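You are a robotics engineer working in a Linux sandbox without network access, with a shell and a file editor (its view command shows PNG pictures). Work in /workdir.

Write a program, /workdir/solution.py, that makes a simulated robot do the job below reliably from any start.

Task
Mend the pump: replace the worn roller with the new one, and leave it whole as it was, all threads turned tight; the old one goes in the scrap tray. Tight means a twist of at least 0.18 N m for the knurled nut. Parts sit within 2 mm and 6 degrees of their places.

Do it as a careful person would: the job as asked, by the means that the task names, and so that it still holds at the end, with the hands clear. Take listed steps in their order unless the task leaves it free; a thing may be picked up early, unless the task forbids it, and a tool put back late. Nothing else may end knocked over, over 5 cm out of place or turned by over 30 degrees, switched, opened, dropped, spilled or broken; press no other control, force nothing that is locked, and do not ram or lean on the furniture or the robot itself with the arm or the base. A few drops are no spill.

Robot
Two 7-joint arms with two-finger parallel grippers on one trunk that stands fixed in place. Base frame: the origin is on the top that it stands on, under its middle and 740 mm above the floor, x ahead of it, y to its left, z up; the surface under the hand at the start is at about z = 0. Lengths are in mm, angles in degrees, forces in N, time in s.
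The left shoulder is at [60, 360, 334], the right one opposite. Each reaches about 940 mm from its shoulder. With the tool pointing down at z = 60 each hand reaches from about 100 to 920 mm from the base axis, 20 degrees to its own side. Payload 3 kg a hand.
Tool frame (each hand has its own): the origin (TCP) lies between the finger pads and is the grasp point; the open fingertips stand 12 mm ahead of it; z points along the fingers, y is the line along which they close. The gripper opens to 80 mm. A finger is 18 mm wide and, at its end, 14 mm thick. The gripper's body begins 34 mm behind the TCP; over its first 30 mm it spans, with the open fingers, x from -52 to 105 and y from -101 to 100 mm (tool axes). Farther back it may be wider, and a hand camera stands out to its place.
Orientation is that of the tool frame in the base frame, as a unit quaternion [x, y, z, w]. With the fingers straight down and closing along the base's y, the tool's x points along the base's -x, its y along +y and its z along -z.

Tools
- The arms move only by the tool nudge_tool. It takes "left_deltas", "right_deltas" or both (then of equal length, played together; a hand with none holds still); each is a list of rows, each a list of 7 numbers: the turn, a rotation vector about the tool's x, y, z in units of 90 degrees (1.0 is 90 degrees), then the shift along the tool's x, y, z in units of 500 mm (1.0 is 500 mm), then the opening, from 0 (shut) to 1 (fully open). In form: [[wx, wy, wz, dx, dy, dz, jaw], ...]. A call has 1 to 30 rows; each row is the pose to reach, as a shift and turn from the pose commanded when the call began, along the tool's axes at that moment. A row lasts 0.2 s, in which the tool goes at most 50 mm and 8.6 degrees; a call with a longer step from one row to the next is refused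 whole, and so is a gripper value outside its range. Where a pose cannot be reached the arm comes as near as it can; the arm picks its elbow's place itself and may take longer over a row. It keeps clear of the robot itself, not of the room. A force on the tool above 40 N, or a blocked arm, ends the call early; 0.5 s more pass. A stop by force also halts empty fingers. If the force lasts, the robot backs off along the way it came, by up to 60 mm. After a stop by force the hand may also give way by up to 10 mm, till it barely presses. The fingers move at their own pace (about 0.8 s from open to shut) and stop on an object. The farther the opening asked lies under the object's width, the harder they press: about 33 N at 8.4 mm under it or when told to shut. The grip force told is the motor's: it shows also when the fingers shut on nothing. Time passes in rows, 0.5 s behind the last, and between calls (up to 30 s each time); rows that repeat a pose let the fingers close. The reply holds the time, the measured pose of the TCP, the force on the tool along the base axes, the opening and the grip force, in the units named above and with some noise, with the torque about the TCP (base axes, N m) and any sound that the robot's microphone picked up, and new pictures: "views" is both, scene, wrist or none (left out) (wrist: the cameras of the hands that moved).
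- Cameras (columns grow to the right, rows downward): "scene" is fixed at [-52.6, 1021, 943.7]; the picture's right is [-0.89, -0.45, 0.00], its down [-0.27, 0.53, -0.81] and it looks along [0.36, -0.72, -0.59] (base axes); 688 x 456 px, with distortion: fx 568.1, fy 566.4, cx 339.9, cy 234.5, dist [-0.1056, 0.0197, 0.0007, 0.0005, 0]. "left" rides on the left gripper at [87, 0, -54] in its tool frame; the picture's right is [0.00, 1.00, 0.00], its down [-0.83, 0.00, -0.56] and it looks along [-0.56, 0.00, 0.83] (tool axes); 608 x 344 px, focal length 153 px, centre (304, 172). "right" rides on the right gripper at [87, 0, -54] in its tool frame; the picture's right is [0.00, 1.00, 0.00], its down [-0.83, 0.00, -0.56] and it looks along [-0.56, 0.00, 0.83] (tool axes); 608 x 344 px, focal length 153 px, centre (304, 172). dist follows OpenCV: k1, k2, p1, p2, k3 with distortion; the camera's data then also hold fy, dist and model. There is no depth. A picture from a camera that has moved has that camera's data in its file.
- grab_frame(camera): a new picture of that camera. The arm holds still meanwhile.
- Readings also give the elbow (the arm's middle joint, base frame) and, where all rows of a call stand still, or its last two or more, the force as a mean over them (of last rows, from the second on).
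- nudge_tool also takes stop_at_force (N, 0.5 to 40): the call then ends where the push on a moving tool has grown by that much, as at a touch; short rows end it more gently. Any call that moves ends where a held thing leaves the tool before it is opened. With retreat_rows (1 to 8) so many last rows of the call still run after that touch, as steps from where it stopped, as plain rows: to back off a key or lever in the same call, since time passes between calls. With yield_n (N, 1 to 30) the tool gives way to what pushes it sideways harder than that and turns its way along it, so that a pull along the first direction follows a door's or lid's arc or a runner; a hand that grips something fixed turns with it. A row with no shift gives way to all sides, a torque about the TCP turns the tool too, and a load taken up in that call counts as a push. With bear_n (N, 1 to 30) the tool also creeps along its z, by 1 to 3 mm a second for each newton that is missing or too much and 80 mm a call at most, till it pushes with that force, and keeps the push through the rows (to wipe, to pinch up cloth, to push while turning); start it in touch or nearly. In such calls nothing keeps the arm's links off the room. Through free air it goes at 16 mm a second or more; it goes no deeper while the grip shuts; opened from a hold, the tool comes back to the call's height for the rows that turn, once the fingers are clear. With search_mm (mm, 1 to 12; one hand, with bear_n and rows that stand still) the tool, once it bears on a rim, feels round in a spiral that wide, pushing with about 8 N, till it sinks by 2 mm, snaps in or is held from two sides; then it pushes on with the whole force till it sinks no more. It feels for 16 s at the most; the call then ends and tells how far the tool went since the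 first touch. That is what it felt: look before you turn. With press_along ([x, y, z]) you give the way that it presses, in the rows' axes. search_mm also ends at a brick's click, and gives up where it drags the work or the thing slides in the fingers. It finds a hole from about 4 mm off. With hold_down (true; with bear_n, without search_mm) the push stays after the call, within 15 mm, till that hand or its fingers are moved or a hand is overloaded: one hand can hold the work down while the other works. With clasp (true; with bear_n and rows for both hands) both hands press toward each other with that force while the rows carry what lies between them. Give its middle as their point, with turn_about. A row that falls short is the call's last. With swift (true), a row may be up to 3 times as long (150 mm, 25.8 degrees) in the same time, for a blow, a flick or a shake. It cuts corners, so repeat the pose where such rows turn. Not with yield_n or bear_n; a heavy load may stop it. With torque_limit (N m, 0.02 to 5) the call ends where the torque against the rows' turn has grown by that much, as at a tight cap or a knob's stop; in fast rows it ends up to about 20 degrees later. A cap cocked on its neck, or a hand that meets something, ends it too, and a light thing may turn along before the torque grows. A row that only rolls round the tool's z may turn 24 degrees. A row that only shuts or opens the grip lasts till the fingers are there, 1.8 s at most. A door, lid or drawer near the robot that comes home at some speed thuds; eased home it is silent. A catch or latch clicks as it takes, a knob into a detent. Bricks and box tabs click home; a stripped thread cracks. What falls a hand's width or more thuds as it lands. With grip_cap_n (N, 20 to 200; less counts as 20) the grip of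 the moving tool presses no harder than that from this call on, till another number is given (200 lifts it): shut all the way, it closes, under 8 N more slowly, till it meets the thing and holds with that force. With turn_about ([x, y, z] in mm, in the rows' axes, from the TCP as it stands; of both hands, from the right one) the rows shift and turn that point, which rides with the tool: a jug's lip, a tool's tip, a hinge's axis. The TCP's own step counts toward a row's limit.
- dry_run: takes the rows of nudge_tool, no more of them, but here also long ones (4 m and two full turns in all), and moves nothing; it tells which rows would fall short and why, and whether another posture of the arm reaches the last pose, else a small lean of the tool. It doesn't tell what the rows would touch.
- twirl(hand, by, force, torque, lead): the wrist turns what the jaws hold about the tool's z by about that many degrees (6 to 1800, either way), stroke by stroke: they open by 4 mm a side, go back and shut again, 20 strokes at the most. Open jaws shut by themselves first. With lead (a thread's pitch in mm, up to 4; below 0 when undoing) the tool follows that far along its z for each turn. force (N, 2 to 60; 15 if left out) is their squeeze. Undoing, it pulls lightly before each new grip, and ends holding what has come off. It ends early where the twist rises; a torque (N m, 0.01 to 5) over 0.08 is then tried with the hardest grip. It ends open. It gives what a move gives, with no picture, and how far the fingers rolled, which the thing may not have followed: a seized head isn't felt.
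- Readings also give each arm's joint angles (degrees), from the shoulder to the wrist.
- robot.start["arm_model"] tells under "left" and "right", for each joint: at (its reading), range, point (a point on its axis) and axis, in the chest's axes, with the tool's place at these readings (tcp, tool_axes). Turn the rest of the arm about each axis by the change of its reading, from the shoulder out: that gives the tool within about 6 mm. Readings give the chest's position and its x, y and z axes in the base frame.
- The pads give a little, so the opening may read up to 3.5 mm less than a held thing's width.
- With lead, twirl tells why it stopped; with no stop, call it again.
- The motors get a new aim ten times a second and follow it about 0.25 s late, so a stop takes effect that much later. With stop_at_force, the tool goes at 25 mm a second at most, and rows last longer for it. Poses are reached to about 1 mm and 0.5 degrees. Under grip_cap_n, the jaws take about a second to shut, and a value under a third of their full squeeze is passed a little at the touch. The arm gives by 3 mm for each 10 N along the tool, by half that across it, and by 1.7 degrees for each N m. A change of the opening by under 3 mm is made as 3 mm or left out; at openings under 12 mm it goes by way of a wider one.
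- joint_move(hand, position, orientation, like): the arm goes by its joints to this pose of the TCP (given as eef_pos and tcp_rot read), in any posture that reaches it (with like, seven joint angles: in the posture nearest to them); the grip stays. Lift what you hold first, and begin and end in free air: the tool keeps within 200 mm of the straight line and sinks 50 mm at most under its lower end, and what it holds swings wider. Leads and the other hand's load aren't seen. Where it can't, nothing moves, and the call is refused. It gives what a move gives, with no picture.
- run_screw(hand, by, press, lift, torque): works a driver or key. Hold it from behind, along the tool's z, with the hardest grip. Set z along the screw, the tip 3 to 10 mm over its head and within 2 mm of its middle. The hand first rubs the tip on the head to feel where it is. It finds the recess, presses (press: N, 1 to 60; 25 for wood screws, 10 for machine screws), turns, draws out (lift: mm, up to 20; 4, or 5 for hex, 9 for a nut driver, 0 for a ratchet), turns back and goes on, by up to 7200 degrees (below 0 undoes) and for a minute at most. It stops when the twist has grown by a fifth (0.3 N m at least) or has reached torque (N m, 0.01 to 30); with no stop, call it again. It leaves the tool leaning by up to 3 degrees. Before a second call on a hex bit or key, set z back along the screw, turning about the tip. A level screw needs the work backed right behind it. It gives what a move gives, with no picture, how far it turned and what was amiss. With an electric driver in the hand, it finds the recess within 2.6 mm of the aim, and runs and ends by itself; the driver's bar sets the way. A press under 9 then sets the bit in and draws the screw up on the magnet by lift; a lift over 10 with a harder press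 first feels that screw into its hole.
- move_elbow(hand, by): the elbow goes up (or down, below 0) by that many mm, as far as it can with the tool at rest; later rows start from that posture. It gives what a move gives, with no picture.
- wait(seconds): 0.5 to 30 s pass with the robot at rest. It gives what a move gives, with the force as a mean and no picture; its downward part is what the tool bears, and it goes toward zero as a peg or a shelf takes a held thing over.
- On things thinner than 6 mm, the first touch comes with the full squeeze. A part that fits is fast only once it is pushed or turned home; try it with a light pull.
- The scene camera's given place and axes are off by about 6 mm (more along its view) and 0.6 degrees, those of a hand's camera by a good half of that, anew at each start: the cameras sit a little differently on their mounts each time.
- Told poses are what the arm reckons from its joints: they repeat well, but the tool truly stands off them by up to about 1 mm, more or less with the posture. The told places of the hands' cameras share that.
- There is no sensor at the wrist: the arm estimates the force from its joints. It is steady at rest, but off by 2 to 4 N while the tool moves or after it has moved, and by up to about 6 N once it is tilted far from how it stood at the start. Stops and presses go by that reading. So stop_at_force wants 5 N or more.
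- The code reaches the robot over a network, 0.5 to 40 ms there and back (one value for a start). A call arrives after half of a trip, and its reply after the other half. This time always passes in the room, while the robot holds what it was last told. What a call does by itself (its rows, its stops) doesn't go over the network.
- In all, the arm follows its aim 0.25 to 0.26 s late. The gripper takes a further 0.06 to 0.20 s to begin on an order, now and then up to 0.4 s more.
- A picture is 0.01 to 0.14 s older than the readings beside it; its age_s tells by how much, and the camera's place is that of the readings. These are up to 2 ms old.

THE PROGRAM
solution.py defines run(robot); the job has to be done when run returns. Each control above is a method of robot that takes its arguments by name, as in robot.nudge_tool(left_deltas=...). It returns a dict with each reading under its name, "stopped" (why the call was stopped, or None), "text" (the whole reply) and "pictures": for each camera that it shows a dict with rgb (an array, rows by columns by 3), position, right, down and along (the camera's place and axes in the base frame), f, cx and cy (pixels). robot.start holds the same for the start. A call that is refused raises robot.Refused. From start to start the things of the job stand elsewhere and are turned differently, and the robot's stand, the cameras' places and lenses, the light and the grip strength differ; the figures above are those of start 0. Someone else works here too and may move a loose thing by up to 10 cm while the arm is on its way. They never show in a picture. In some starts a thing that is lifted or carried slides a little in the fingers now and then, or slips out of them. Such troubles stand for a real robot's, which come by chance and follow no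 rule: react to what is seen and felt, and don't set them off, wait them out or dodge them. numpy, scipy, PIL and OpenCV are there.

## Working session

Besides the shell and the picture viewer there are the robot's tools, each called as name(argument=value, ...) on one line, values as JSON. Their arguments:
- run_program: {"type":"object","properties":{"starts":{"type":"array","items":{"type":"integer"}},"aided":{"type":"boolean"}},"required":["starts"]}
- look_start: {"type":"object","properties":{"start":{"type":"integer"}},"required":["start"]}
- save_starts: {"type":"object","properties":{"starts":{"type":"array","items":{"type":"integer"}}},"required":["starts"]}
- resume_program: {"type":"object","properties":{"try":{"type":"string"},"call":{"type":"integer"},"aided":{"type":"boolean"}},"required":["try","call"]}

Start 0 reads:
time_s: 0.0
left_eef_pos: [438.3, 472.8, 362.0]
left_tcp_rot: [0.0, 1.0, 0.0, 0.0]
left_ft_force: [0.0, 0.0, 0.0]
left_torque: [0.0, -0.01, 0.0]
left_finger_gap: 80.0
left_grasp_force: 0.1
left_joint angles: [-14.9, -28.3, -1.5, 142.5, -0.8, 65.8, -15.9]
left_elbow: [-15.1, 342.2, 651.0]
right_eef_pos: [597.9, -94.7, 345.5]
right_tcp_rot: [0.0, 1.0, 0.0, 0.0]
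right_ft_force: [-0.1, 0.1, 0.0]
right_torque: [-0.03, -0.03, 0.03]
right_finger_gap: 80.0
right_grasp_force: 0.0
right_joint angles: [21.9, 8.4, 4.6, 105.8, -0.7, 65.8, 26.7]
right_elbow: [176.0, -305.8, 635.0]
chest position: [0.1, 0.0, 334.1]
chest axes: [[1.0, 0.0, 0.0], [0.0, 1.0, 0.0], [0.0, 0.0, 1.0]]
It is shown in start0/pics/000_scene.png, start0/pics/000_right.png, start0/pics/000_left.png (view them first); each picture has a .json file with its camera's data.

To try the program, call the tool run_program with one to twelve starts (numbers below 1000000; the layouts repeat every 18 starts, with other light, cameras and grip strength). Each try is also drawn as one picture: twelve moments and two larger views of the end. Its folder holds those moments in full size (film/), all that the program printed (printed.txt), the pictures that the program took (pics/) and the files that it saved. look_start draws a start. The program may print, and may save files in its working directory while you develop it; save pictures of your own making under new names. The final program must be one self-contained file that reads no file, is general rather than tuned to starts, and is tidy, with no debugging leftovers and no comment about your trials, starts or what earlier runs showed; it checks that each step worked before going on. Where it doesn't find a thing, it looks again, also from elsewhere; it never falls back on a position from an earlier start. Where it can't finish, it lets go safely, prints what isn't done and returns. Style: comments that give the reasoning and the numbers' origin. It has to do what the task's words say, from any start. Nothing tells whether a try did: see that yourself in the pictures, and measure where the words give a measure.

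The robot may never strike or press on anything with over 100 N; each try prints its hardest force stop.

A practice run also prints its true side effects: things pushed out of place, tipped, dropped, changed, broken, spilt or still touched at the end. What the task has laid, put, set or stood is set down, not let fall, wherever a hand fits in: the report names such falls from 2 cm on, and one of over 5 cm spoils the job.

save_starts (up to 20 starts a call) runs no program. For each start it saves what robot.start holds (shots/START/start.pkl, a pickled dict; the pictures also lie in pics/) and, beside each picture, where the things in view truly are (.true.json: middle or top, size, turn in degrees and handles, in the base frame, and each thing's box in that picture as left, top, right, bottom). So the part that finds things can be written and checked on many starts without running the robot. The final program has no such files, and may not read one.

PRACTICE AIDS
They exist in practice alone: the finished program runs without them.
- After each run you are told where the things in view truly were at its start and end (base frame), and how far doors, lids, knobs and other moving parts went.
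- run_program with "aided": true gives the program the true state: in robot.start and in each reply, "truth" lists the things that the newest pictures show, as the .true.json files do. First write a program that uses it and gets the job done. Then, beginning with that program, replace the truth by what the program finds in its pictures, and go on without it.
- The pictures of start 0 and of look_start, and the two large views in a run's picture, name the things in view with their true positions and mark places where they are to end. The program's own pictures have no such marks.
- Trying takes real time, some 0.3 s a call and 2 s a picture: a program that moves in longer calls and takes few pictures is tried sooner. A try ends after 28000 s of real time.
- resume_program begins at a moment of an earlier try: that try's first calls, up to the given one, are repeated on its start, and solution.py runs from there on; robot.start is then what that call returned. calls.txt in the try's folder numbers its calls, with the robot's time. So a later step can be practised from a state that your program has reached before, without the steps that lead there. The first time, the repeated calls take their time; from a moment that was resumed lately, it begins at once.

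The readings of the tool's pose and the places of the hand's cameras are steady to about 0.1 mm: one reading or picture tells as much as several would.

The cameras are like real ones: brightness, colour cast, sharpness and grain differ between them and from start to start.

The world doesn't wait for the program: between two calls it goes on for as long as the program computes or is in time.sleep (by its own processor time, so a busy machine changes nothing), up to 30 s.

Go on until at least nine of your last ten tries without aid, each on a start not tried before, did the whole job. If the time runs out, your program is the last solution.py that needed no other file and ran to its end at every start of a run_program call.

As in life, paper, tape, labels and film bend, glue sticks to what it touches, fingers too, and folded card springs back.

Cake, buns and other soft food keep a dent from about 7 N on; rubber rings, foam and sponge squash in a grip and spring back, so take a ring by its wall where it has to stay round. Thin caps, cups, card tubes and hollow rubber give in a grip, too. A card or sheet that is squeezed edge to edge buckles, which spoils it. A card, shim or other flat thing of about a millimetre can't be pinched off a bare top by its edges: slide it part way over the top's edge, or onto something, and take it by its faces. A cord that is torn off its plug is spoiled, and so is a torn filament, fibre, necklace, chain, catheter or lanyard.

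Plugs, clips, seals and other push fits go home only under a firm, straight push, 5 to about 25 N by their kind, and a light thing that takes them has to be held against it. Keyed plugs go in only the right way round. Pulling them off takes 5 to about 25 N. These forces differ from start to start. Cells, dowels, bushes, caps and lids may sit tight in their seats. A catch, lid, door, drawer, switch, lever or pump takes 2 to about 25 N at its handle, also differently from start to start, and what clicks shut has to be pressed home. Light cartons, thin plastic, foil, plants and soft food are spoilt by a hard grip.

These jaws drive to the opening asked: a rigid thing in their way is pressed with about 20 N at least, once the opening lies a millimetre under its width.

```bash
cd /workdir; ls -laR . | head -50; cat start0/pics/*.json; nproc; free -g; python3 --version
```

```text
.:
total 16
drwxr-xr-x  4 agent agent 4096 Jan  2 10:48 .
drwxr-xr-x 22 root  root  4096 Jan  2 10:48 ..
drwxr-xr-x  2 agent agent 4096 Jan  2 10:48 pics
drwxr-xr-x  3 agent agent 4096 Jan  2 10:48 start0

./pics:
total 8
drwxr-xr-x 2 agent agent 4096 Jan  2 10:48 .
drwxr-xr-x 4 agent agent 4096 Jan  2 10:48 ..

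./start0:
total 12
drwxr-xr-x 3 agent agent 4096 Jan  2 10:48 .
drwxr-xr-x 4 agent agent 4096 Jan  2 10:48 ..
drwxr-xr-x 2 agent agent 4096 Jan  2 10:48 pics

./start0/pics:
total 1080
drwxr-xr-x 2 agent agent   4096 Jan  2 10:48 .
drwxr-xr-x 3 agent agent   4096 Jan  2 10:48 ..
-rw-r--r-- 1 agent agent    194 Jan  1  1970 000_left.json
-rw-r--r-- 1 agent agent 315521 Jan  1  1970 000_left.png
-rw-r--r-- 1 agent agent    191 Jan  1  1970 000_right.json
-rw-r--r-- 1 agent agent 315394 Jan  1  1970 000_right.png
-rw-r--r-- 1 agent agent    275 Jan  1  1970 000_scene.json
-rw-r--r-- 1 agent agent 443463 Jan  1  1970 000_scene.png
{"position": [352.4, 471.4, 414.6], "right": [-0.0001, 1.0, -0.0006], "down": [0.8267, 0.0004, 0.5626], "along": [0.5626, -0.0004, -0.8267], "f": 152.7, "cx": 304.0, "cy": 172.0, "age_s": 0.046}{"position": [511.5, -94.8, 399.4], "right": [-0.0003, 1.0, -0.0003], "down": [0.8269, 0.0004, 0.5623], "along": [0.5623, -0.0, -0.8269], "f": 152.7, "cx": 304.0, "cy": 172.0, "age_s": 0.038}{"position": [-52.6, 1021.0, 943.7], "right": [-0.8921, -0.4517, 0.0], "down": [-0.2667, 0.5267, -0.8072], "along": [0.3646, -0.7201, -0.5903], "f": 568.1, "cx": 339.9, "cy": 234.5, "fy": 566.4, "dist": [-0.1056, 0.0197, 0.0007, 0.0005, 0], "model": "radial", "age_s": 0.025}2
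               total        used        free      shared  buff/cache   available
Mem:               3           0           3           0           0           3
Swap:              0           0           0
Python 3.13.15
```

View /workdir/start0/pics/000_scene.png

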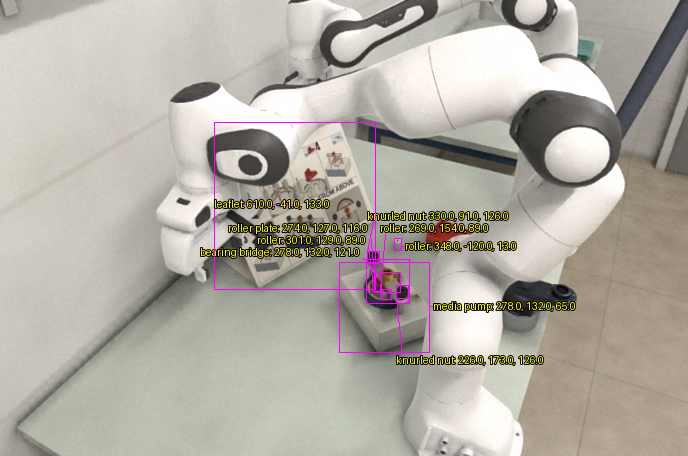

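View /workdir/start0/pics/000_right.png

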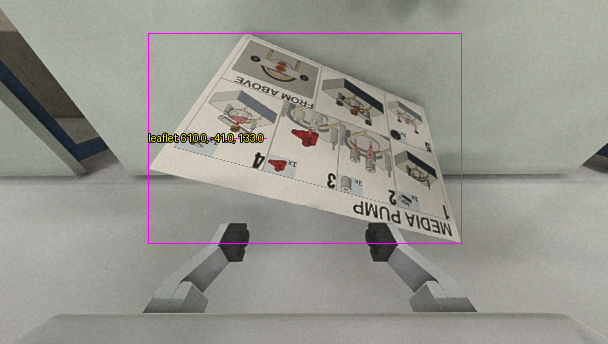

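View /workdir/start0/pics/000_left.png

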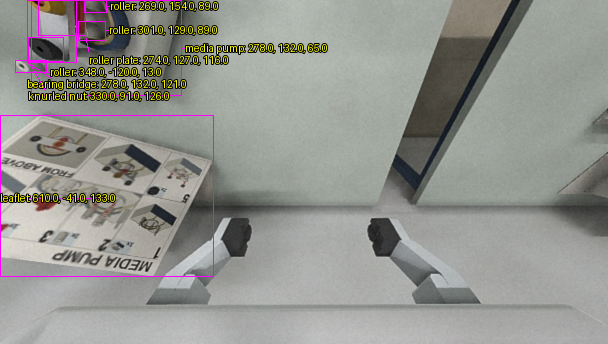

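save_starts(starts=[0,1,2,3,4,5,6,7,8,9,10,11,12,13,14,15,16,17])

```text
shots/0: start.pkl, pics/000_scene.true.json, pics/000_right.true.json, pics/000_left.true.json
shots/1: start.pkl, pics/000_scene.true.json, pics/000_right.true.json, pics/000_left.true.json
shots/2: start.pkl, pics/000_scene.true.json, pics/000_right.true.json, pics/000_left.true.json
shots/3: start.pkl, pics/000_scene.true.json, pics/000_right.true.json, pics/000_left.true.json
shots/4: start.pkl, pics/000_scene.true.json, pics/000_right.true.json, pics/000_left.true.json
shots/5: start.pkl, pics/000_scene.true.json, pics/000_right.true.json, pics/000_left.true.json
shots/6: start.pkl, pics/000_scene.true.json, pics/000_right.true.json, pics/000_left.true.json
shots/7: start.pkl, pics/000_scene.true.json, pics/000_right.true.json, pics/000_left.true.json
shots/8: start.pkl, pics/000_scene.true.json, pics/000_right.true.json, pics/000_left.true.json
shots/9: start.pkl, pics/000_scene.true.json, pics/000_right.true.json, pics/000_left.true.json
shots/10: start.pkl, pics/000_scene.true.json, pics/000_right.true.json, pics/000_left.true.json
shots/11: start.pkl, pics/000_scene.true.json, pics/000_right.true.json, pics/000_left.true.json
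shots/12: start.pkl, pics/000_scene.true.json, pics/000_right.true.json, pics/000_left.true.json
shots/13: start.pkl, pics/000_scene.true.json, pics/000_right.true.json, pics/000_left.true.json
shots/14: start.pkl, pics/000_scene.true.json, pics/000_right.true.json, pics/000_left.true.json
shots/15: start.pkl, pics/000_scene.true.json, pics/000_right.true.json, pics/000_left.true.json
shots/16: start.pkl, pics/000_scene.true.json, pics/000_right.true.json, pics/000_left.true.json
shots/17: start.pkl, pics/000_scene.true.json, pics/000_right.true.json, pics/000_left.true.json
```

look_start(start=1)

```text
time_s: 0.0
left_eef_pos: [398.8, 554.1, 419.8]
left_tcp_rot: [-0.001, 1.0, 0.0, 0.0]
left_ft_force: [0.0, 0.0, -0.1]
left_torque: [0.0, 0.02, -0.01]
left_finger_gap: 80.1
left_grasp_force: 0.1
left_joint angles: [-28.2, -30.6, -1.3, 135.8, -0.7, 74.8, -29.1]
left_elbow: [-19.9, 319.2, 647.9]
right_eef_pos: [517.0, 45.3, 367.9]
right_tcp_rot: [-0.001, 1.0, 0.0, 0.0]
right_ft_force: [0.0, 0.1, 0.0]
right_torque: [0.0, 0.0, 0.0]
right_finger_gap: 80.1
right_grasp_force: 0.0
right_joint angles: [36.5, 9.6, 5.4, 100.8, -0.9, 69.5, 42.1]
right_elbow: [163.2, -273.9, 631.9]
chest position: [-0.1, -0.2, 334.0]
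chest axes: [[1.0, 0.0004, 0.0], [-0.0004, 1.0, 0.0], [0.0, 0.0, 1.0]]
pictures: runs/002_start1/pics/000_scene.png, runs/002_start1/pics/000_right.png, runs/002_start1/pics/000_left.png
```

```bash
cd /workdir; ls -R shots/0 runs; for c in scene left right; do python3 -m json.tool --compact shots/0/pics/000_$c.true.json; echo; done; python3 -c "
import pickle
s=pickle.load(open('shots/0/start.pkl','rb'))
for k,v in s.items():
    if k=='pictures':
        for c,p in v.items(): print(c,{a:(b if a!='rgb' else b.shape) for a,b in p.items()})
    else: print(k,repr(v))
"; pip list 2>/dev/null
```

```text
runs:
002_start1

runs/002_start1:
pics

runs/002_start1/pics:
000_left.json
000_left.png
000_right.json
000_right.png
000_scene.json
000_scene.png

shots/0:
pics
start.pkl

shots/0/pics:
000_left.json
000_left.png
000_left.true.json
000_right.json
000_right.png
000_right.true.json
000_scene.json
000_scene.png
000_scene.true.json
{"time_s":0.0,"things":[{"name":"media pump","centre":[278.0,132.0,65.0],"size":[200.0,140.0,129.0],"yaw":-38.0,"tilt":0,"foot_top_z":[0.0,129.0],"box":[339,262,429,352]},{"name":"roller","centre":[301.0,129.0,89.0],"size":[21.0,21.0,26.0],"yaw":-38.0,"tilt":0,"foot_top_z":[76.0,102.0],"box":[372,277,381,291]},{"name":"roller","centre":[269.0,154.0,89.0],"size":[21.0,21.0,26.0],"yaw":-38.0,"tilt":0,"foot_top_z":[76.0,102.0],"box":[380,289,391,299]},{"name":"roller","centre":[348.0,-120.0,13.0],"size":[21.0,21.0,26.0],"yaw":-138.0,"tilt":0,"foot_top_z":[0.0,26.0],"box":[394,238,401,250]},{"name":"roller plate","centre":[274.0,127.0,116.0],"size":[57.0,51.0,27.0],"yaw":-38.0,"tilt":0,"foot_top_z":[102.0,129.0],"box":[374,272,400,292]},{"name":"bearing bridge","centre":[278.0,132.0,121.0],"size":[156.0,30.0,24.0],"yaw":-38.0,"tilt":0,"foot_top_z":[109.0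,133.0],"box":[366,259,409,303]},{"name":"knurled nut","centre":[226.0,173.0,126.0],"size":[26.0,26.0,18.0],"yaw":-38.0,"tilt":0,"foot_top_z":[117.0,135.0],"box":[396,285,408,298]},{"name":"knurled nut","centre":[330.0,91.0,126.0],"size":[26.0,26.0,18.0],"yaw":-38.0,"tilt":0,"foot_top_z":[117.0,135.0],"box":[367,251,379,263]},{"name":"leaflet","centre":[610.0,-41.0,133.0],"size":[420.0,193.0,265.0],"yaw":-109.0,"tilt":0,"foot_top_z":[0.0,265.0],"box":[214,122,375,289]}]}

{"time_s":0.0,"things":[{"name":"media pump","centre":[278.0,132.0,65.0],"size":[200.0,140.0,129.0],"yaw":-38.0,"tilt":0,"foot_top_z":[0.0,129.0],"box":[31,0,181,95]},{"name":"roller","centre":[301.0,129.0,89.0],"size":[21.0,21.0,26.0],"yaw":-38.0,"tilt":0,"foot_top_z":[76.0,102.0],"box":[78,21,105,40]},{"name":"roller","centre":[269.0,154.0,89.0],"size":[21.0,21.0,26.0],"yaw":-38.0,"tilt":0,"foot_top_z":[76.0,102.0],"box":[84,0,106,12]},{"name":"roller","centre":[348.0,-120.0,13.0],"size":[21.0,21.0,26.0],"yaw":-138.0,"tilt":0,"foot_top_z":[0.0,26.0],"box":[15,60,46,72]},{"name":"roller plate","centre":[274.0,127.0,116.0],"size":[57.0,51.0,27.0],"yaw":-38.0,"tilt":0,"foot_top_z":[102.0,129.0],"box":[38,0,85,35]},{"name":"bearing bridge","centre":[278.0,132.0,121.0],"size":[156.0,30.0,24.0],"yaw":-38.0,"tilt":0,"foot_top_z":[109.0,133.0],"box":[27,0,76,62]},{"name":"knurled nut","centre":[226.0,173.0,126.0],"size":[26.0,26.0,18.0],"yaw":-38.0,"tilt":0,"foot_top_z":[117.0,135.0]},{"name":"knurled nut","centre":[330.0,91.0,126.0],"size":[26.0,26.0,18.0],"yaw":-38.0,"tilt":0,"foot_top_z":[117.0,135.0],"box":[28,37,63,61]},{"name":"leaflet","centre":[610.0,-41.0,133.0],"size":[420.0,193.0,265.0],"yaw":-109.0,"tilt":0,"foot_top_z":[0.0,265.0],"box":[0,115,213,276]}]}

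{"time_s":0.0,"things":[{"name":"media pump","centre":[278.0,132.0,65.0],"size":[200.0,140.0,129.0],"yaw":-38.0,"tilt":0,"foot_top_z":[0.0,129.0]},{"name":"roller","centre":[301.0,129.0,89.0],"size":[21.0,21.0,26.0],"yaw":-38.0,"tilt":0,"foot_top_z":[76.0,102.0]},{"name":"roller","centre":[269.0,154.0,89.0],"size":[21.0,21.0,26.0],"yaw":-38.0,"tilt":0,"foot_top_z":[76.0,102.0]},{"name":"roller","centre":[348.0,-120.0,13.0],"size":[21.0,21.0,26.0],"yaw":-138.0,"tilt":0,"foot_top_z":[0.0,26.0]},{"name":"roller plate","centre":[274.0,127.0,116.0],"size":[57.0,51.0,27.0],"yaw":-38.0,"tilt":0,"foot_top_z":[102.0,129.0]},{"name":"bearing bridge","centre":[278.0,132.0,121.0],"size":[156.0,30.0,24.0],"yaw":-38.0,"tilt":0,"foot_top_z":[109.0,133.0]},{"name":"knurled nut","centre":[226.0,173.0,126.0],"size":[26.0,26.0,18.0],"yaw":-38.0,"tilt":0,"foot_top_z":[117.0,135.0]},{"name":"knurled nut","centre":[330.0,91.0,126.0],"size":[26.0,26.0,18.0],"yaw":-38.0,"tilt":0,"foot_top_z":[117.0,135.0]},{"name":"leaflet","centre":[610.0,-41.0,133.0],"size":[420.0,193.0,265.0],"yaw":-109.0,"tilt":0,"foot_top_z":[0.0,265.0],"box":[148,33,461,243]}]}

stopped None
text 'time_s: 0.0\nleft_eef_pos: [438.3, 472.8, 362.0]\nleft_tcp_rot: [0.0, 1.0, 0.0, 0.0]\nleft_ft_force: [0.0, 0.0, 0.0]\nleft_torque: [0.0, -0.01, 0.0]\nleft_finger_gap: 80.0\nleft_grasp_force: 0.1\nleft_joint angles: [-14.9, -28.3, -1.5, 142.5, -0.8, 65.8, -15.9]\nleft_elbow: [-15.1, 342.2, 651.0]\nright_eef_pos: [597.9, -94.7, 345.5]\nright_tcp_rot: [0.0, 1.0, 0.0, 0.0]\nright_ft_force: [-0.1, 0.1, 0.0]\nright_torque: [-0.03, -0.03, 0.03]\nright_finger_gap: 80.0\nright_grasp_force: 0.0\nright_joint angles: [21.9, 8.4, 4.6, 105.8, -0.7, 65.8, 26.7]\nright_elbow: [176.0, -305.8, 635.0]\nchest position: [0.1, 0.0, 334.1]\nchest axes: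 [[1.0, 0.0, 0.0], [0.0, 1.0, 0.0], [0.0, 0.0, 1.0]]'
time_s 0.0
left_eef_pos [438.3, 472.8, 362.0]
left_tcp_rot [0.0, 1.0, 0.0, 0.0]
left_ft_force [0.0, 0.0, 0.0]
left_torque [0.0, -0.01, 0.0]
left_finger_gap 80.0
left_grasp_force 0.1
left_joint angles [-14.9, -28.3, -1.5, 142.5, -0.8, 65.8, -15.9]
left_elbow [-15.1, 342.2, 651.0]
right_eef_pos [597.9, -94.7, 345.5]
right_tcp_rot [0.0, 1.0, 0.0, 0.0]
right_ft_force [-0.1, 0.1, 0.0]
right_torque [-0.03, -0.03, 0.03]
right_finger_gap 80.0
right_grasp_force 0.0
right_joint angles [21.9, 8.4, 4.6, 105.8, -0.7, 65.8, 26.7]
right_elbow [176.0, -305.8, 635.0]
chest position [0.1, 0.0, 334.1]
chest axes [[1.0, 0.0, 0.0], [0.0, 1.0, 0.0], [0.0, 0.0, 1.0]]
scene {'position': array([ -52.6, 1021. ,  943.7]), 'right': array([-0.8921, -0.4517,  0.    ]), 'down': array([-0.2667,  0.5267, -0.8072]), 'along': array([ 0.3646, -0.7201, -0.5903]), 'f': 568.1, 'cx': 339.9, 'cy': 234.5, 'fy': 566.4, 'dist': array([-0.1056,  0.0197,  0.0007,  0.0005,  0.    ]), 'model': 'radial', 'age_s': 0.025, 'rgb': (456, 688, 3)}
right {'position': array([511.5, -94.8, 399.4]), 'right': array([-3.e-04,  1.e+00, -3.e-04]), 'down': array([8.269e-01, 4.000e-04, 5.623e-01]), 'along': array([ 0.5623, -0.    , -0.8269]), 'f': 152.7, 'cx': 304.0, 'cy': 172.0, 'age_s': 0.038, 'rgb': (344, 608, 3)}
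left {'position': array([352.4, 471.4, 414.6]), 'right': array([-1.e-04,  1.e+00, -6.e-04]), 'down': array([8.267e-01, 4.000e-04, 5.626e-01]), 'along': array([ 5.626e-01, -4.000e-04, -8.267e-01]), 'f': 152.7, 'cx': 304.0, 'cy': 172.0, 'age_s': 0.046, 'rgb': (344, 608, 3)}
arm_model {'left': {'at': [-14.94, -28.34, -1.49, 142.55, -0.76, 65.78, -15.92], 'range': [[-164.0, 164.0], [-99.0, 99.0], [-164.0, 164.0], [6.0, 174.0], [-164.0, 164.0], [-33.0, 179.0], [-209.0, 119.0]], 'point': [[60.0, 360.0, 0.0], [60.0, 360.0, 0.0], [-84.9, 321.3, 278.2], [-15.4, 342.1, 317.3], [353.6, 448.6, 235.0], [353.6, 448.6, 235.0], [438.3, 472.7, 128.1]], 'axis': [[0.0, 0.0, -1.0], [-0.2577, 0.9662, 0.0], [0.4587, 0.1223, -0.8802], [-0.2797, 0.96, -0.0123], [-0.877, -0.2503, 0.4102], [-0.2745, 0.9616, -0.0002], [-0.0002, 0.0002, 1.0]], 'slides': [False, False, False, False, False, False, False], 'tcp': [438.3, 472.7, 28.1], 'tool_axes': [[-1.0, -0.0002, -0.0002], [-0.0002, 1.0, -0.0002], [0.0002, -0.0002, -1.0]]}, 'right': {'at': [21.91, 8.41, 4.58, 105.81, -0.71, 65.8, 26.72], 'range': [[-164.0, 164.0], [-99.0, 99.0], [-164.0, 164.0], [6.0, 174.0], [-164.0, 164.0], [-33.0, 179.0], [-209.0, 119.0]], 'point': [[60.0, -360.0, 0.0], [60.0, -360.0, 0.0], [102.9, -342.8, 312.6], [175.9, -306.3, 300.6], [519.4, -134.4, 218.5], [519.4, -134.4, 218.5], [597.9, -94.7, 111.5]], 'axis': [[0.0, 0.0, 1.0], [-0.3732, 0.9278, 0.0], [0.1357, 0.0546, 0.9892], [-0.4453, 0.8953, 0.0117], [0.8146, 0.4105, -0.4099], [-0.4499, 0.8931, 0.0004], [-0.0002, 0.0004, -1.0]], 'slides': [False, False, False, False, False, False, False], 'tcp': [597.9, -94.7, 11.5], 'tool_axes': [[-1.0, -0.0003, 0.0002], [-0.0003, 1.0, 0.0004], [-0.0002, 0.0004, -1.0]]}}
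```

View /workdir/runs/002_start1/pics/000_scene.png

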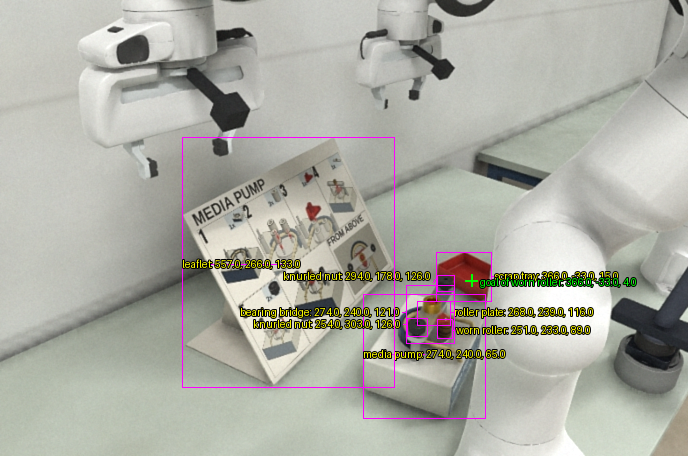

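```bash
cd /workdir; cat > tab.py <<'E'
import json,pickle,sys,numpy as np
for s in range(18):
    st=pickle.load(open(f'shots/{s}/start.pkl','rb'))
    print('==',s,'L',st['left_eef_pos'],'R',st['right_eef_pos'],'scene',st['scene']['position'] if 'scene' in st else st['pictures']['scene']['position'], 'f',st['pictures']['left']['f'],st['pictures']['right']['f'], st['chest position'])
    seen=set()
    for c in ['scene','left','right']:
        for t in json.load(open(f'shots/{s}/pics/000_{c}.true.json'))['things']:
            k=(t['name'],tuple(t['centre']))
            if k in seen: continue
            seen.add(k)
            print('   ',{a:b for a,b in t.items() if a not in('box','tilt')}.values())
E
python3 tab.py | sed 's/dict_values//'
python3 -c "
from PIL import Image
for k in range(3):
    im=Image.new('RGB',(688*3,456*2))
    for i in range(6):
        im.paste(Image.open(f'shots/{k*6+i}/pics/000_scene.png'),(688*(i%3),456*(i//3)))
    im.save(f'pics/scenes{k}.png')
"
```

```text
== 0 L [438.3, 472.8, 362.0] R [597.9, -94.7, 345.5] scene [ -52.6 1021.   943.7] f 152.7 152.7 [0.1, 0.0, 334.1]
    (['media pump', [278.0, 132.0, 65.0], [200.0, 140.0, 129.0], -38.0, [0.0, 129.0]])
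    (['roller', [301.0, 129.0, 89.0], [21.0, 21.0, 26.0], -38.0, [76.0, 102.0]])
    (['roller', [269.0, 154.0, 89.0], [21.0, 21.0, 26.0], -38.0, [76.0, 102.0]])
    (['roller', [348.0, -120.0, 13.0], [21.0, 21.0, 26.0], -138.0, [0.0, 26.0]])
    (['roller plate', [274.0, 127.0, 116.0], [57.0, 51.0, 27.0], -38.0, [102.0, 129.0]])
    (['bearing bridge', [278.0, 132.0, 121.0], [156.0, 30.0, 24.0], -38.0, [109.0, 133.0]])
    (['knurled nut', [226.0, 173.0, 126.0], [26.0, 26.0, 18.0], -38.0, [117.0, 135.0]])
    (['knurled nut', [330.0, 91.0, 126.0], [26.0, 26.0, 18.0], -38.0, [117.0, 135.0]])
    (['leaflet', [610.0, -41.0, 133.0], [420.0, 193.0, 265.0], -109.0, [0.0, 265.0]])
== 1 L [398.8, 554.1, 419.8] R [517.0, 45.3, 367.9] scene [-135.4  853.2  637.5] f 152.7 152.7 [-0.1, -0.2, 334.0]
    (['media pump', [274.0, 240.0, 65.0], [200.0, 140.0, 129.0], -72.0, [0.0, 129.0]])
    (['roller', [292.0, 224.0, 89.0], [21.0, 21.0, 26.0], -72.0, [76.0, 102.0]])
    (['roller', [279.0, 264.0, 89.0], [21.0, 21.0, 26.0], -72.0, [76.0, 102.0]])
    (['roller', [238.0, -125.0, 13.0], [21.0, 21.0, 26.0], -54.0, [0.0, 26.0]])
    (['roller plate', [268.0, 239.0, 116.0], [57.0, 51.0, 27.0], -72.0, [102.0, 129.0]])
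    (['bearing bridge', [274.0, 240.0, 121.0], [156.0, 30.0, 24.0], -72.0, [109.0, 133.0]])
    (['knurled nut', [254.0, 303.0, 126.0], [26.0, 26.0, 18.0], -72.0, [117.0, 135.0]])
    (['knurled nut', [294.0, 178.0, 126.0], [26.0, 26.0, 18.0], -72.0, [117.0, 135.0]])
    (['worn roller', [251.0, 233.0, 89.0], [21.0, 21.0, 26.0], -72.0, [76.0, 102.0]])Traceback (most recent call last):
  File "/workdir/tab.py", line 8, in <module>
    k=(t['name'],tuple(t['centre']))
                       ~^^^^^^^^^^
KeyError: 'centre'
```

View /workdir/pics/scenes0.png

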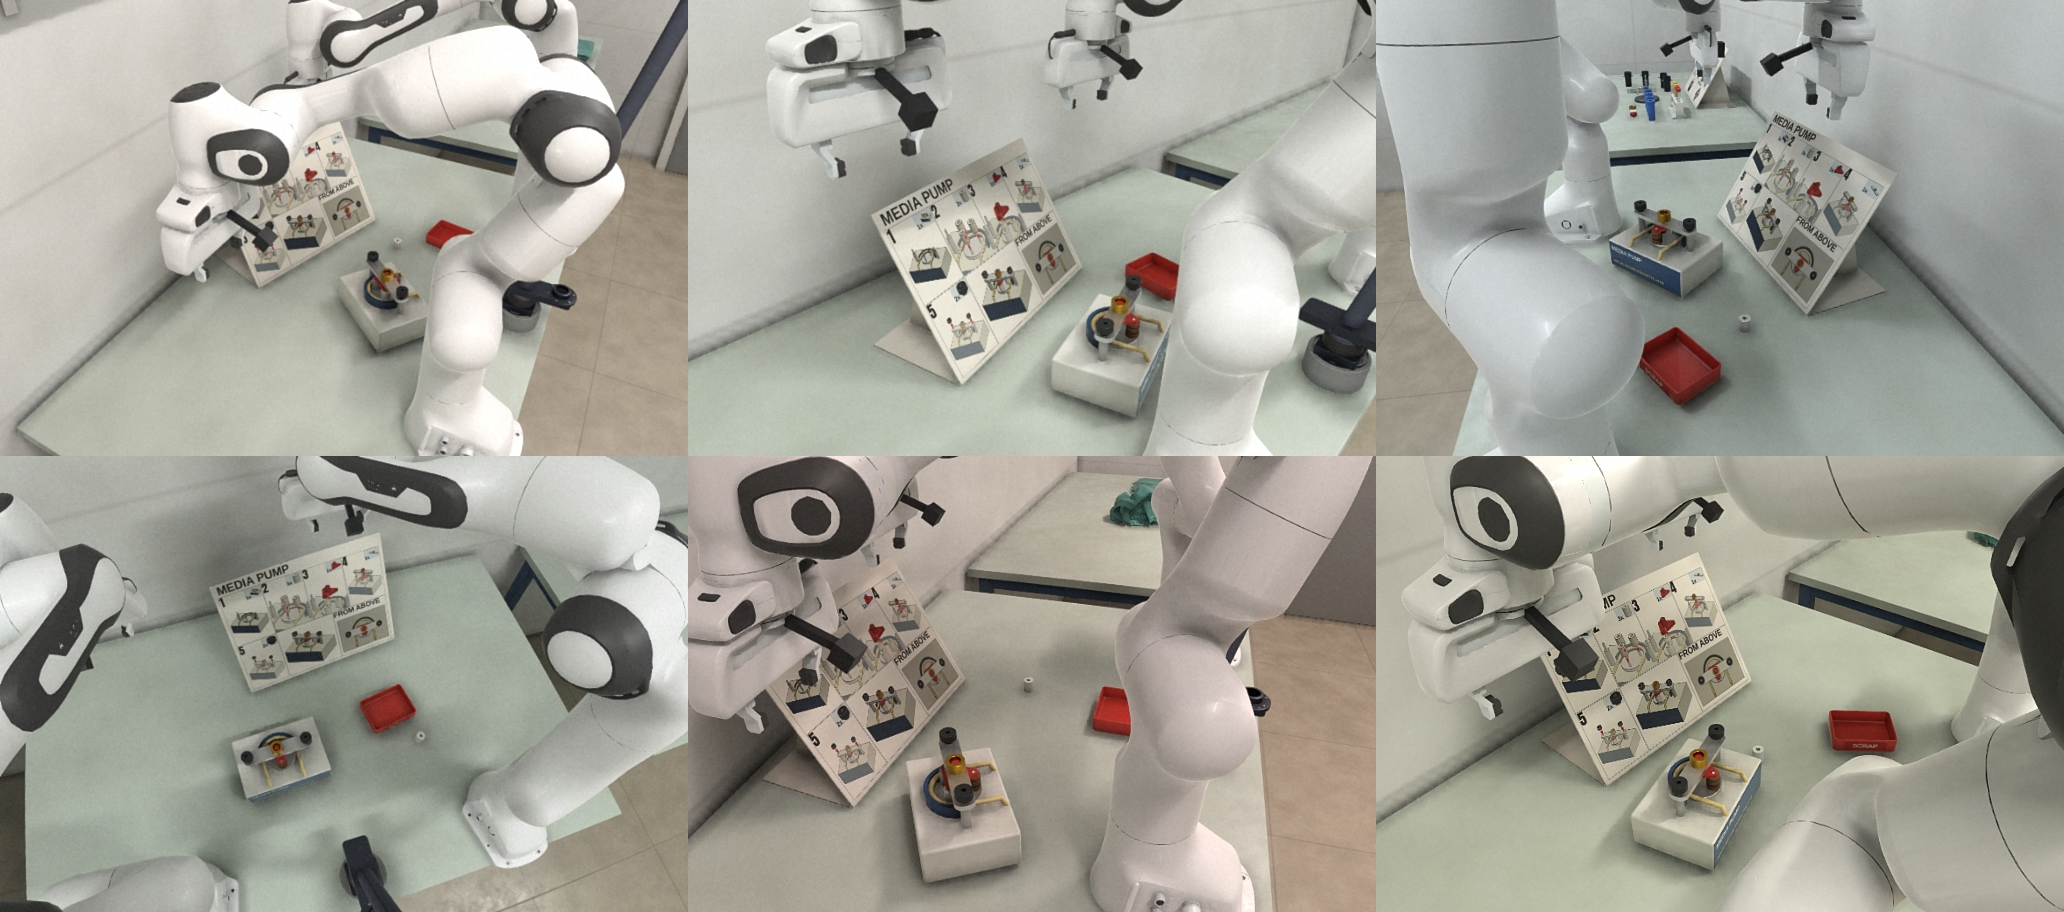

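```bash
cd /workdir; cat > tab.py <<'E'
import json,pickle,sys,numpy as np
for s in range(18):
    st=pickle.load(open(f'shots/{s}/start.pkl','rb'))
    print('==',s,'L',st['left_eef_pos'],'R',st['right_eef_pos'],'scene',st['pictures']['scene']['position'], 'f',st['pictures']['left']['f'],st['pictures']['right']['f'])
    seen=set(); out=[]
    for c in ['scene','left','right']:
        for t in json.load(open(f'shots/{s}/pics/000_{c}.true.json'))['things']:
            p=t.get('centre',t.get('top'))
            k=(t['name'],str(p))
            if k in seen: continue
            seen.add(k)
            if t['name'] in('knurled nut','bearing bridge','roller plate'): continue
            if t['name']=='roller' and p[2]>50: continue
            if p is None: out.append(str(t)); continue
            out.append(f"{t['name']} {[int(v) for v in p]} {t.get('yaw')}"+(str(t['size']) if s<2 else ''))
    print('    ','; '.join(out))
E
python3 tab.py; grep -o '{"name": "scrap[^}]*}' shots/1/pics/000_scene.true.json; cat shots/1/pics/000_scene.true.json | tail -c 700
```

```text
== 0 L [438.3, 472.8, 362.0] R [597.9, -94.7, 345.5] scene [ -52.6 1021.   943.7] f 152.7 152.7
     media pump [278, 132, 65] -38.0[200.0, 140.0, 129.0]; roller [348, -120, 13] -138.0[21.0, 21.0, 26.0]; leaflet [610, -41, 133] -109.0[420.0, 193.0, 265.0]
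== 1 L [398.8, 554.1, 419.8] R [517.0, 45.3, 367.9] scene [-135.4  853.2  637.5] f 152.7 152.7
     media pump [274, 240, 65] -72.0[200.0, 140.0, 129.0]; roller [238, -125, 13] -54.0[21.0, 21.0, 26.0]; worn roller [251, 233, 89] -72.0[21.0, 21.0, 26.0]; scrap tray [366, -33, 4] -6.0[110.0, 80.0]; leaflet [557, 266, 133] -77.0[420.0, 193.0, 265.0]; scrap tray [366, -33, 15] -6.0[120.0, 90.0, 30.0]
== 2 L [365.9, 509.3, 327.7] R [483.5, 31.0, 368.9] scene [ 156.4 -663.5  561.9] f 152.7 152.7
     media pump [220, 139, 65] -47.0; roller [336, -82, 13] -139.0; worn roller [203, 123, 89] -47.0; scrap tray [206, -158, 4] -60.0; leaflet [508, 152, 133] -78.0
== 3 L [487.1, 339.5, 395.6] R [606.6, -125.3, 419.0] scene [  5.4  55.9 980.9] f 152.7 152.7
     media pump [298, 104, 65] -87.0; roller [261, -236, 13] 52.0; worn roller [274, 103, 89] -87.0; scrap tray [355, -183, 4] -80.0; leaflet [624, -57, 133] -83.0
== 4 L [463.9, 480.6, 318.2] R [555.4, 73.3, 340.1] scene [ 66.6 898.1 646.5] f 152.7 152.7
     media pump [340, 327, 65] -58.0; roller [348, -77, 13] -86.0; worn roller [320, 314, 89] -58.0; scrap tray [149, -32, 4] 91.0; leaflet [602, 127, 133] -94.0
== 5 L [408.3, 380.4, 382.9] R [656.0, -118.1, 335.6] scene [-44.4 640.3 721.3] f 152.7 152.7
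     media pump [379, 148, 65] -76.0; roller [381, -20, 13] 64.0; worn roller [356, 142, 89] -76.0; scrap tray [260, -197, 4] -145.0; leaflet [636, -9, 133] -92.0
== 6 L [468.5, 489.0, 318.2] R [580.2, 74.3, 359.5] scene [-413.9 -435.6 1000.5] f 152.7 152.7
     media pump [283, 170, 65] -32.0; roller [265, 6, 13] 132.0; worn roller [270, 149, 89] -32.0; scrap tray [325, -133, 4] 173.0; leaflet [565, 182, 133] -102.0
== 7 L [516.5, 366.1, 356.4] R [567.1, -114.7, 377.4] scene [ -24.2 -292.1  916.2] f 152.7 152.7
     media pump [209, 55, 65] -94.0; roller [439, 191, 13] 145.0; worn roller [185, 56, 89] -94.0; scrap tray [379, -40, 4] -34.0; leaflet [610, 147, 133] -90.0; scrap tray [379, -40, 15] -34.0
== 8 L [595.2, 264.9, 379.7] R [546.2, -248.4, 355.8] scene [  90.9   43.6 1031. ] f 152.7 152.7
     media pump [357, 19, 65] -76.0; roller [215, -4, 13] 109.0; worn roller [333, 14, 89] -76.0; scrap tray [350, -240, 4] -90.0; leaflet [605, -32, 133] -92.0; scrap tray [350, -240, 15] -90.0
== 9 L [596.5, 108.2, 320.1] R [418.6, -366.2, 420.4] scene [-141.9  737.1  344.1] f 152.7 152.7
     media pump [157, -69, 65] -105.0; roller [403, 99, 13] 162.0; worn roller [134, -63, 89] -105.0; scrap tray [393, 2, 4] 154.0; leaflet [603, 130, 133] -89.0; scrap tray [393, 2, 15] 154.0
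== 10 L [415.0, 500.1, 409.2] R [543.2, 35.9, 387.5] scene [ -62.5 -345.   716. ] f 152.7 152.7
     media pump [336, 194, 65] -88.0; roller [184, 199, 13] 45.0; worn roller [312, 193, 89] -88.0; scrap tray [400, -40, 4] -90.0; leaflet [587, 185, 133] -86.0; scrap tray [400, -40, 15] -90.0
== 11 L [527.7, 309.5, 329.7] R [660.4, -172.2, 353.9] scene [   61.8 -1045.6   675.3] f 152.7 152.7
     media pump [255, 75, 65] -115.0; roller [253, -124, 13] -140.0; scrap tray [400, -190, 4] -90.0; leaflet [567, 119, 133] -70.0; scrap tray [400, -190, 15] -90.0
== 12 L [578.7, 242.3, 318.3] R [659.6, -184.7, 388.7] scene [268.3 808.  414.4] f 152.7 152.7
     media pump [299, 28, 65] -108.0; worn roller [276, 36, 89] -108.0; leaflet [578, 15, 133] -100.0
== 13 L [487.4, 462.4, 315.3] R [577.5, -98.4, 321.1] scene [  -9.1  239.3 1017.8] f 152.7 152.7
     media pump [307, 122, 65] -97.0; roller [174, 0, 13] 176.0; worn roller [283, 125, 89] -97.0; scrap tray [228, -158, 4] 130.0; leaflet [577, 10, 133] -90.0
== 14 L [396.9, 513.3, 317.3] R [534.4, 39.5, 345.9] scene [-53.8 733.6 763.3] f 152.7 152.7
     media pump [356, 342, 65] -74.0; roller [389, 4, 13] 85.0; worn roller [333, 335, 89] -74.0; scrap tray [269, 96, 4] 169.0; leaflet [620, 252, 133] -74.0; scrap tray [269, 96, 15] 169.0
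== 15 L [386.0, 526.1, 399.8] R [484.9, 3.1, 332.1] scene [-143.3 -262.2  831. ] f 152.7 152.7
     media pump [276, 173, 65] -151.0; roller [154, 21, 13] 49.0; worn roller [265, 194, 89] -151.0; scrap tray [283, -124, 4] -13.0; leaflet [584, 181, 133] -101.0; scrap tray [283, -124, 15] -13.0
== 16 L [579.1, 170.6, 361.4] R [572.7, -360.0, 361.5] scene [  17.6  -30.7 1064.7] f 152.7 152.7
     media pump [280, -27, 65] -103.0; roller [154, -42, 13] -24.0; worn roller [257, -22, 89] -103.0; scrap tray [189, -272, 4] -179.0; leaflet [526, 17, 133] -85.0
== 17 L [550.1, 405.7, 390.6] R [682.4, -152.5, 337.2] scene [ -69.2  115.9 1440.2] f 152.7 152.7
     media pump [193, 17, 65] -63.0; roller [278, -162, 13] 155.0; worn roller [172, 6, 89] -63.0; scrap tray [404, 90, 4] 128.0; leaflet [643, -2, 133] -84.0
{"name": "scrap tray", "top": [366.0, -33.0, 4.0], "size": [110.0, 80.0], "yaw": -6.0}
{"name": "scrap tray", "centre": [366.0, -33.0, 15.0], "size": [120.0, 90.0, 30.0], "yaw": -6.0, "tilt": 0, "foot_top_z": [0.0, 30.0], "box": [436, 252, 491, 301]}
size": [26.0, 26.0, 18.0], "yaw": -72.0, "tilt": 0, "foot_top_z": [117.0, 135.0], "box": [437, 275, 454, 291]}, {"name": "worn roller", "centre": [251.0, 233.0, 89.0], "size": [21.0, 21.0, 26.0], "yaw": -72.0, "tilt": 0, "foot_top_z": [76.0, 102.0], "box": [437, 319, 452, 338]}, {"name": "scrap tray", "top": [366.0, -33.0, 4.0], "size": [110.0, 80.0], "yaw": -6.0}, {"name": "leaflet", "centre": [557.0, 266.0, 133.0], "size": [420.0, 193.0, 265.0], "yaw": -77.0, "tilt": 0, "foot_top_z": [0.0, 265.0], "box": [182, 137, 394, 387]}, {"name": "scrap tray", "centre": [366.0, -33.0, 15.0], "size": [120.0, 90.0, 30.0], "yaw": -6.0, "tilt": 0, "foot_top_z": [0.0, 30.0], "box": [436, 252, 491, 301]}]}
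```

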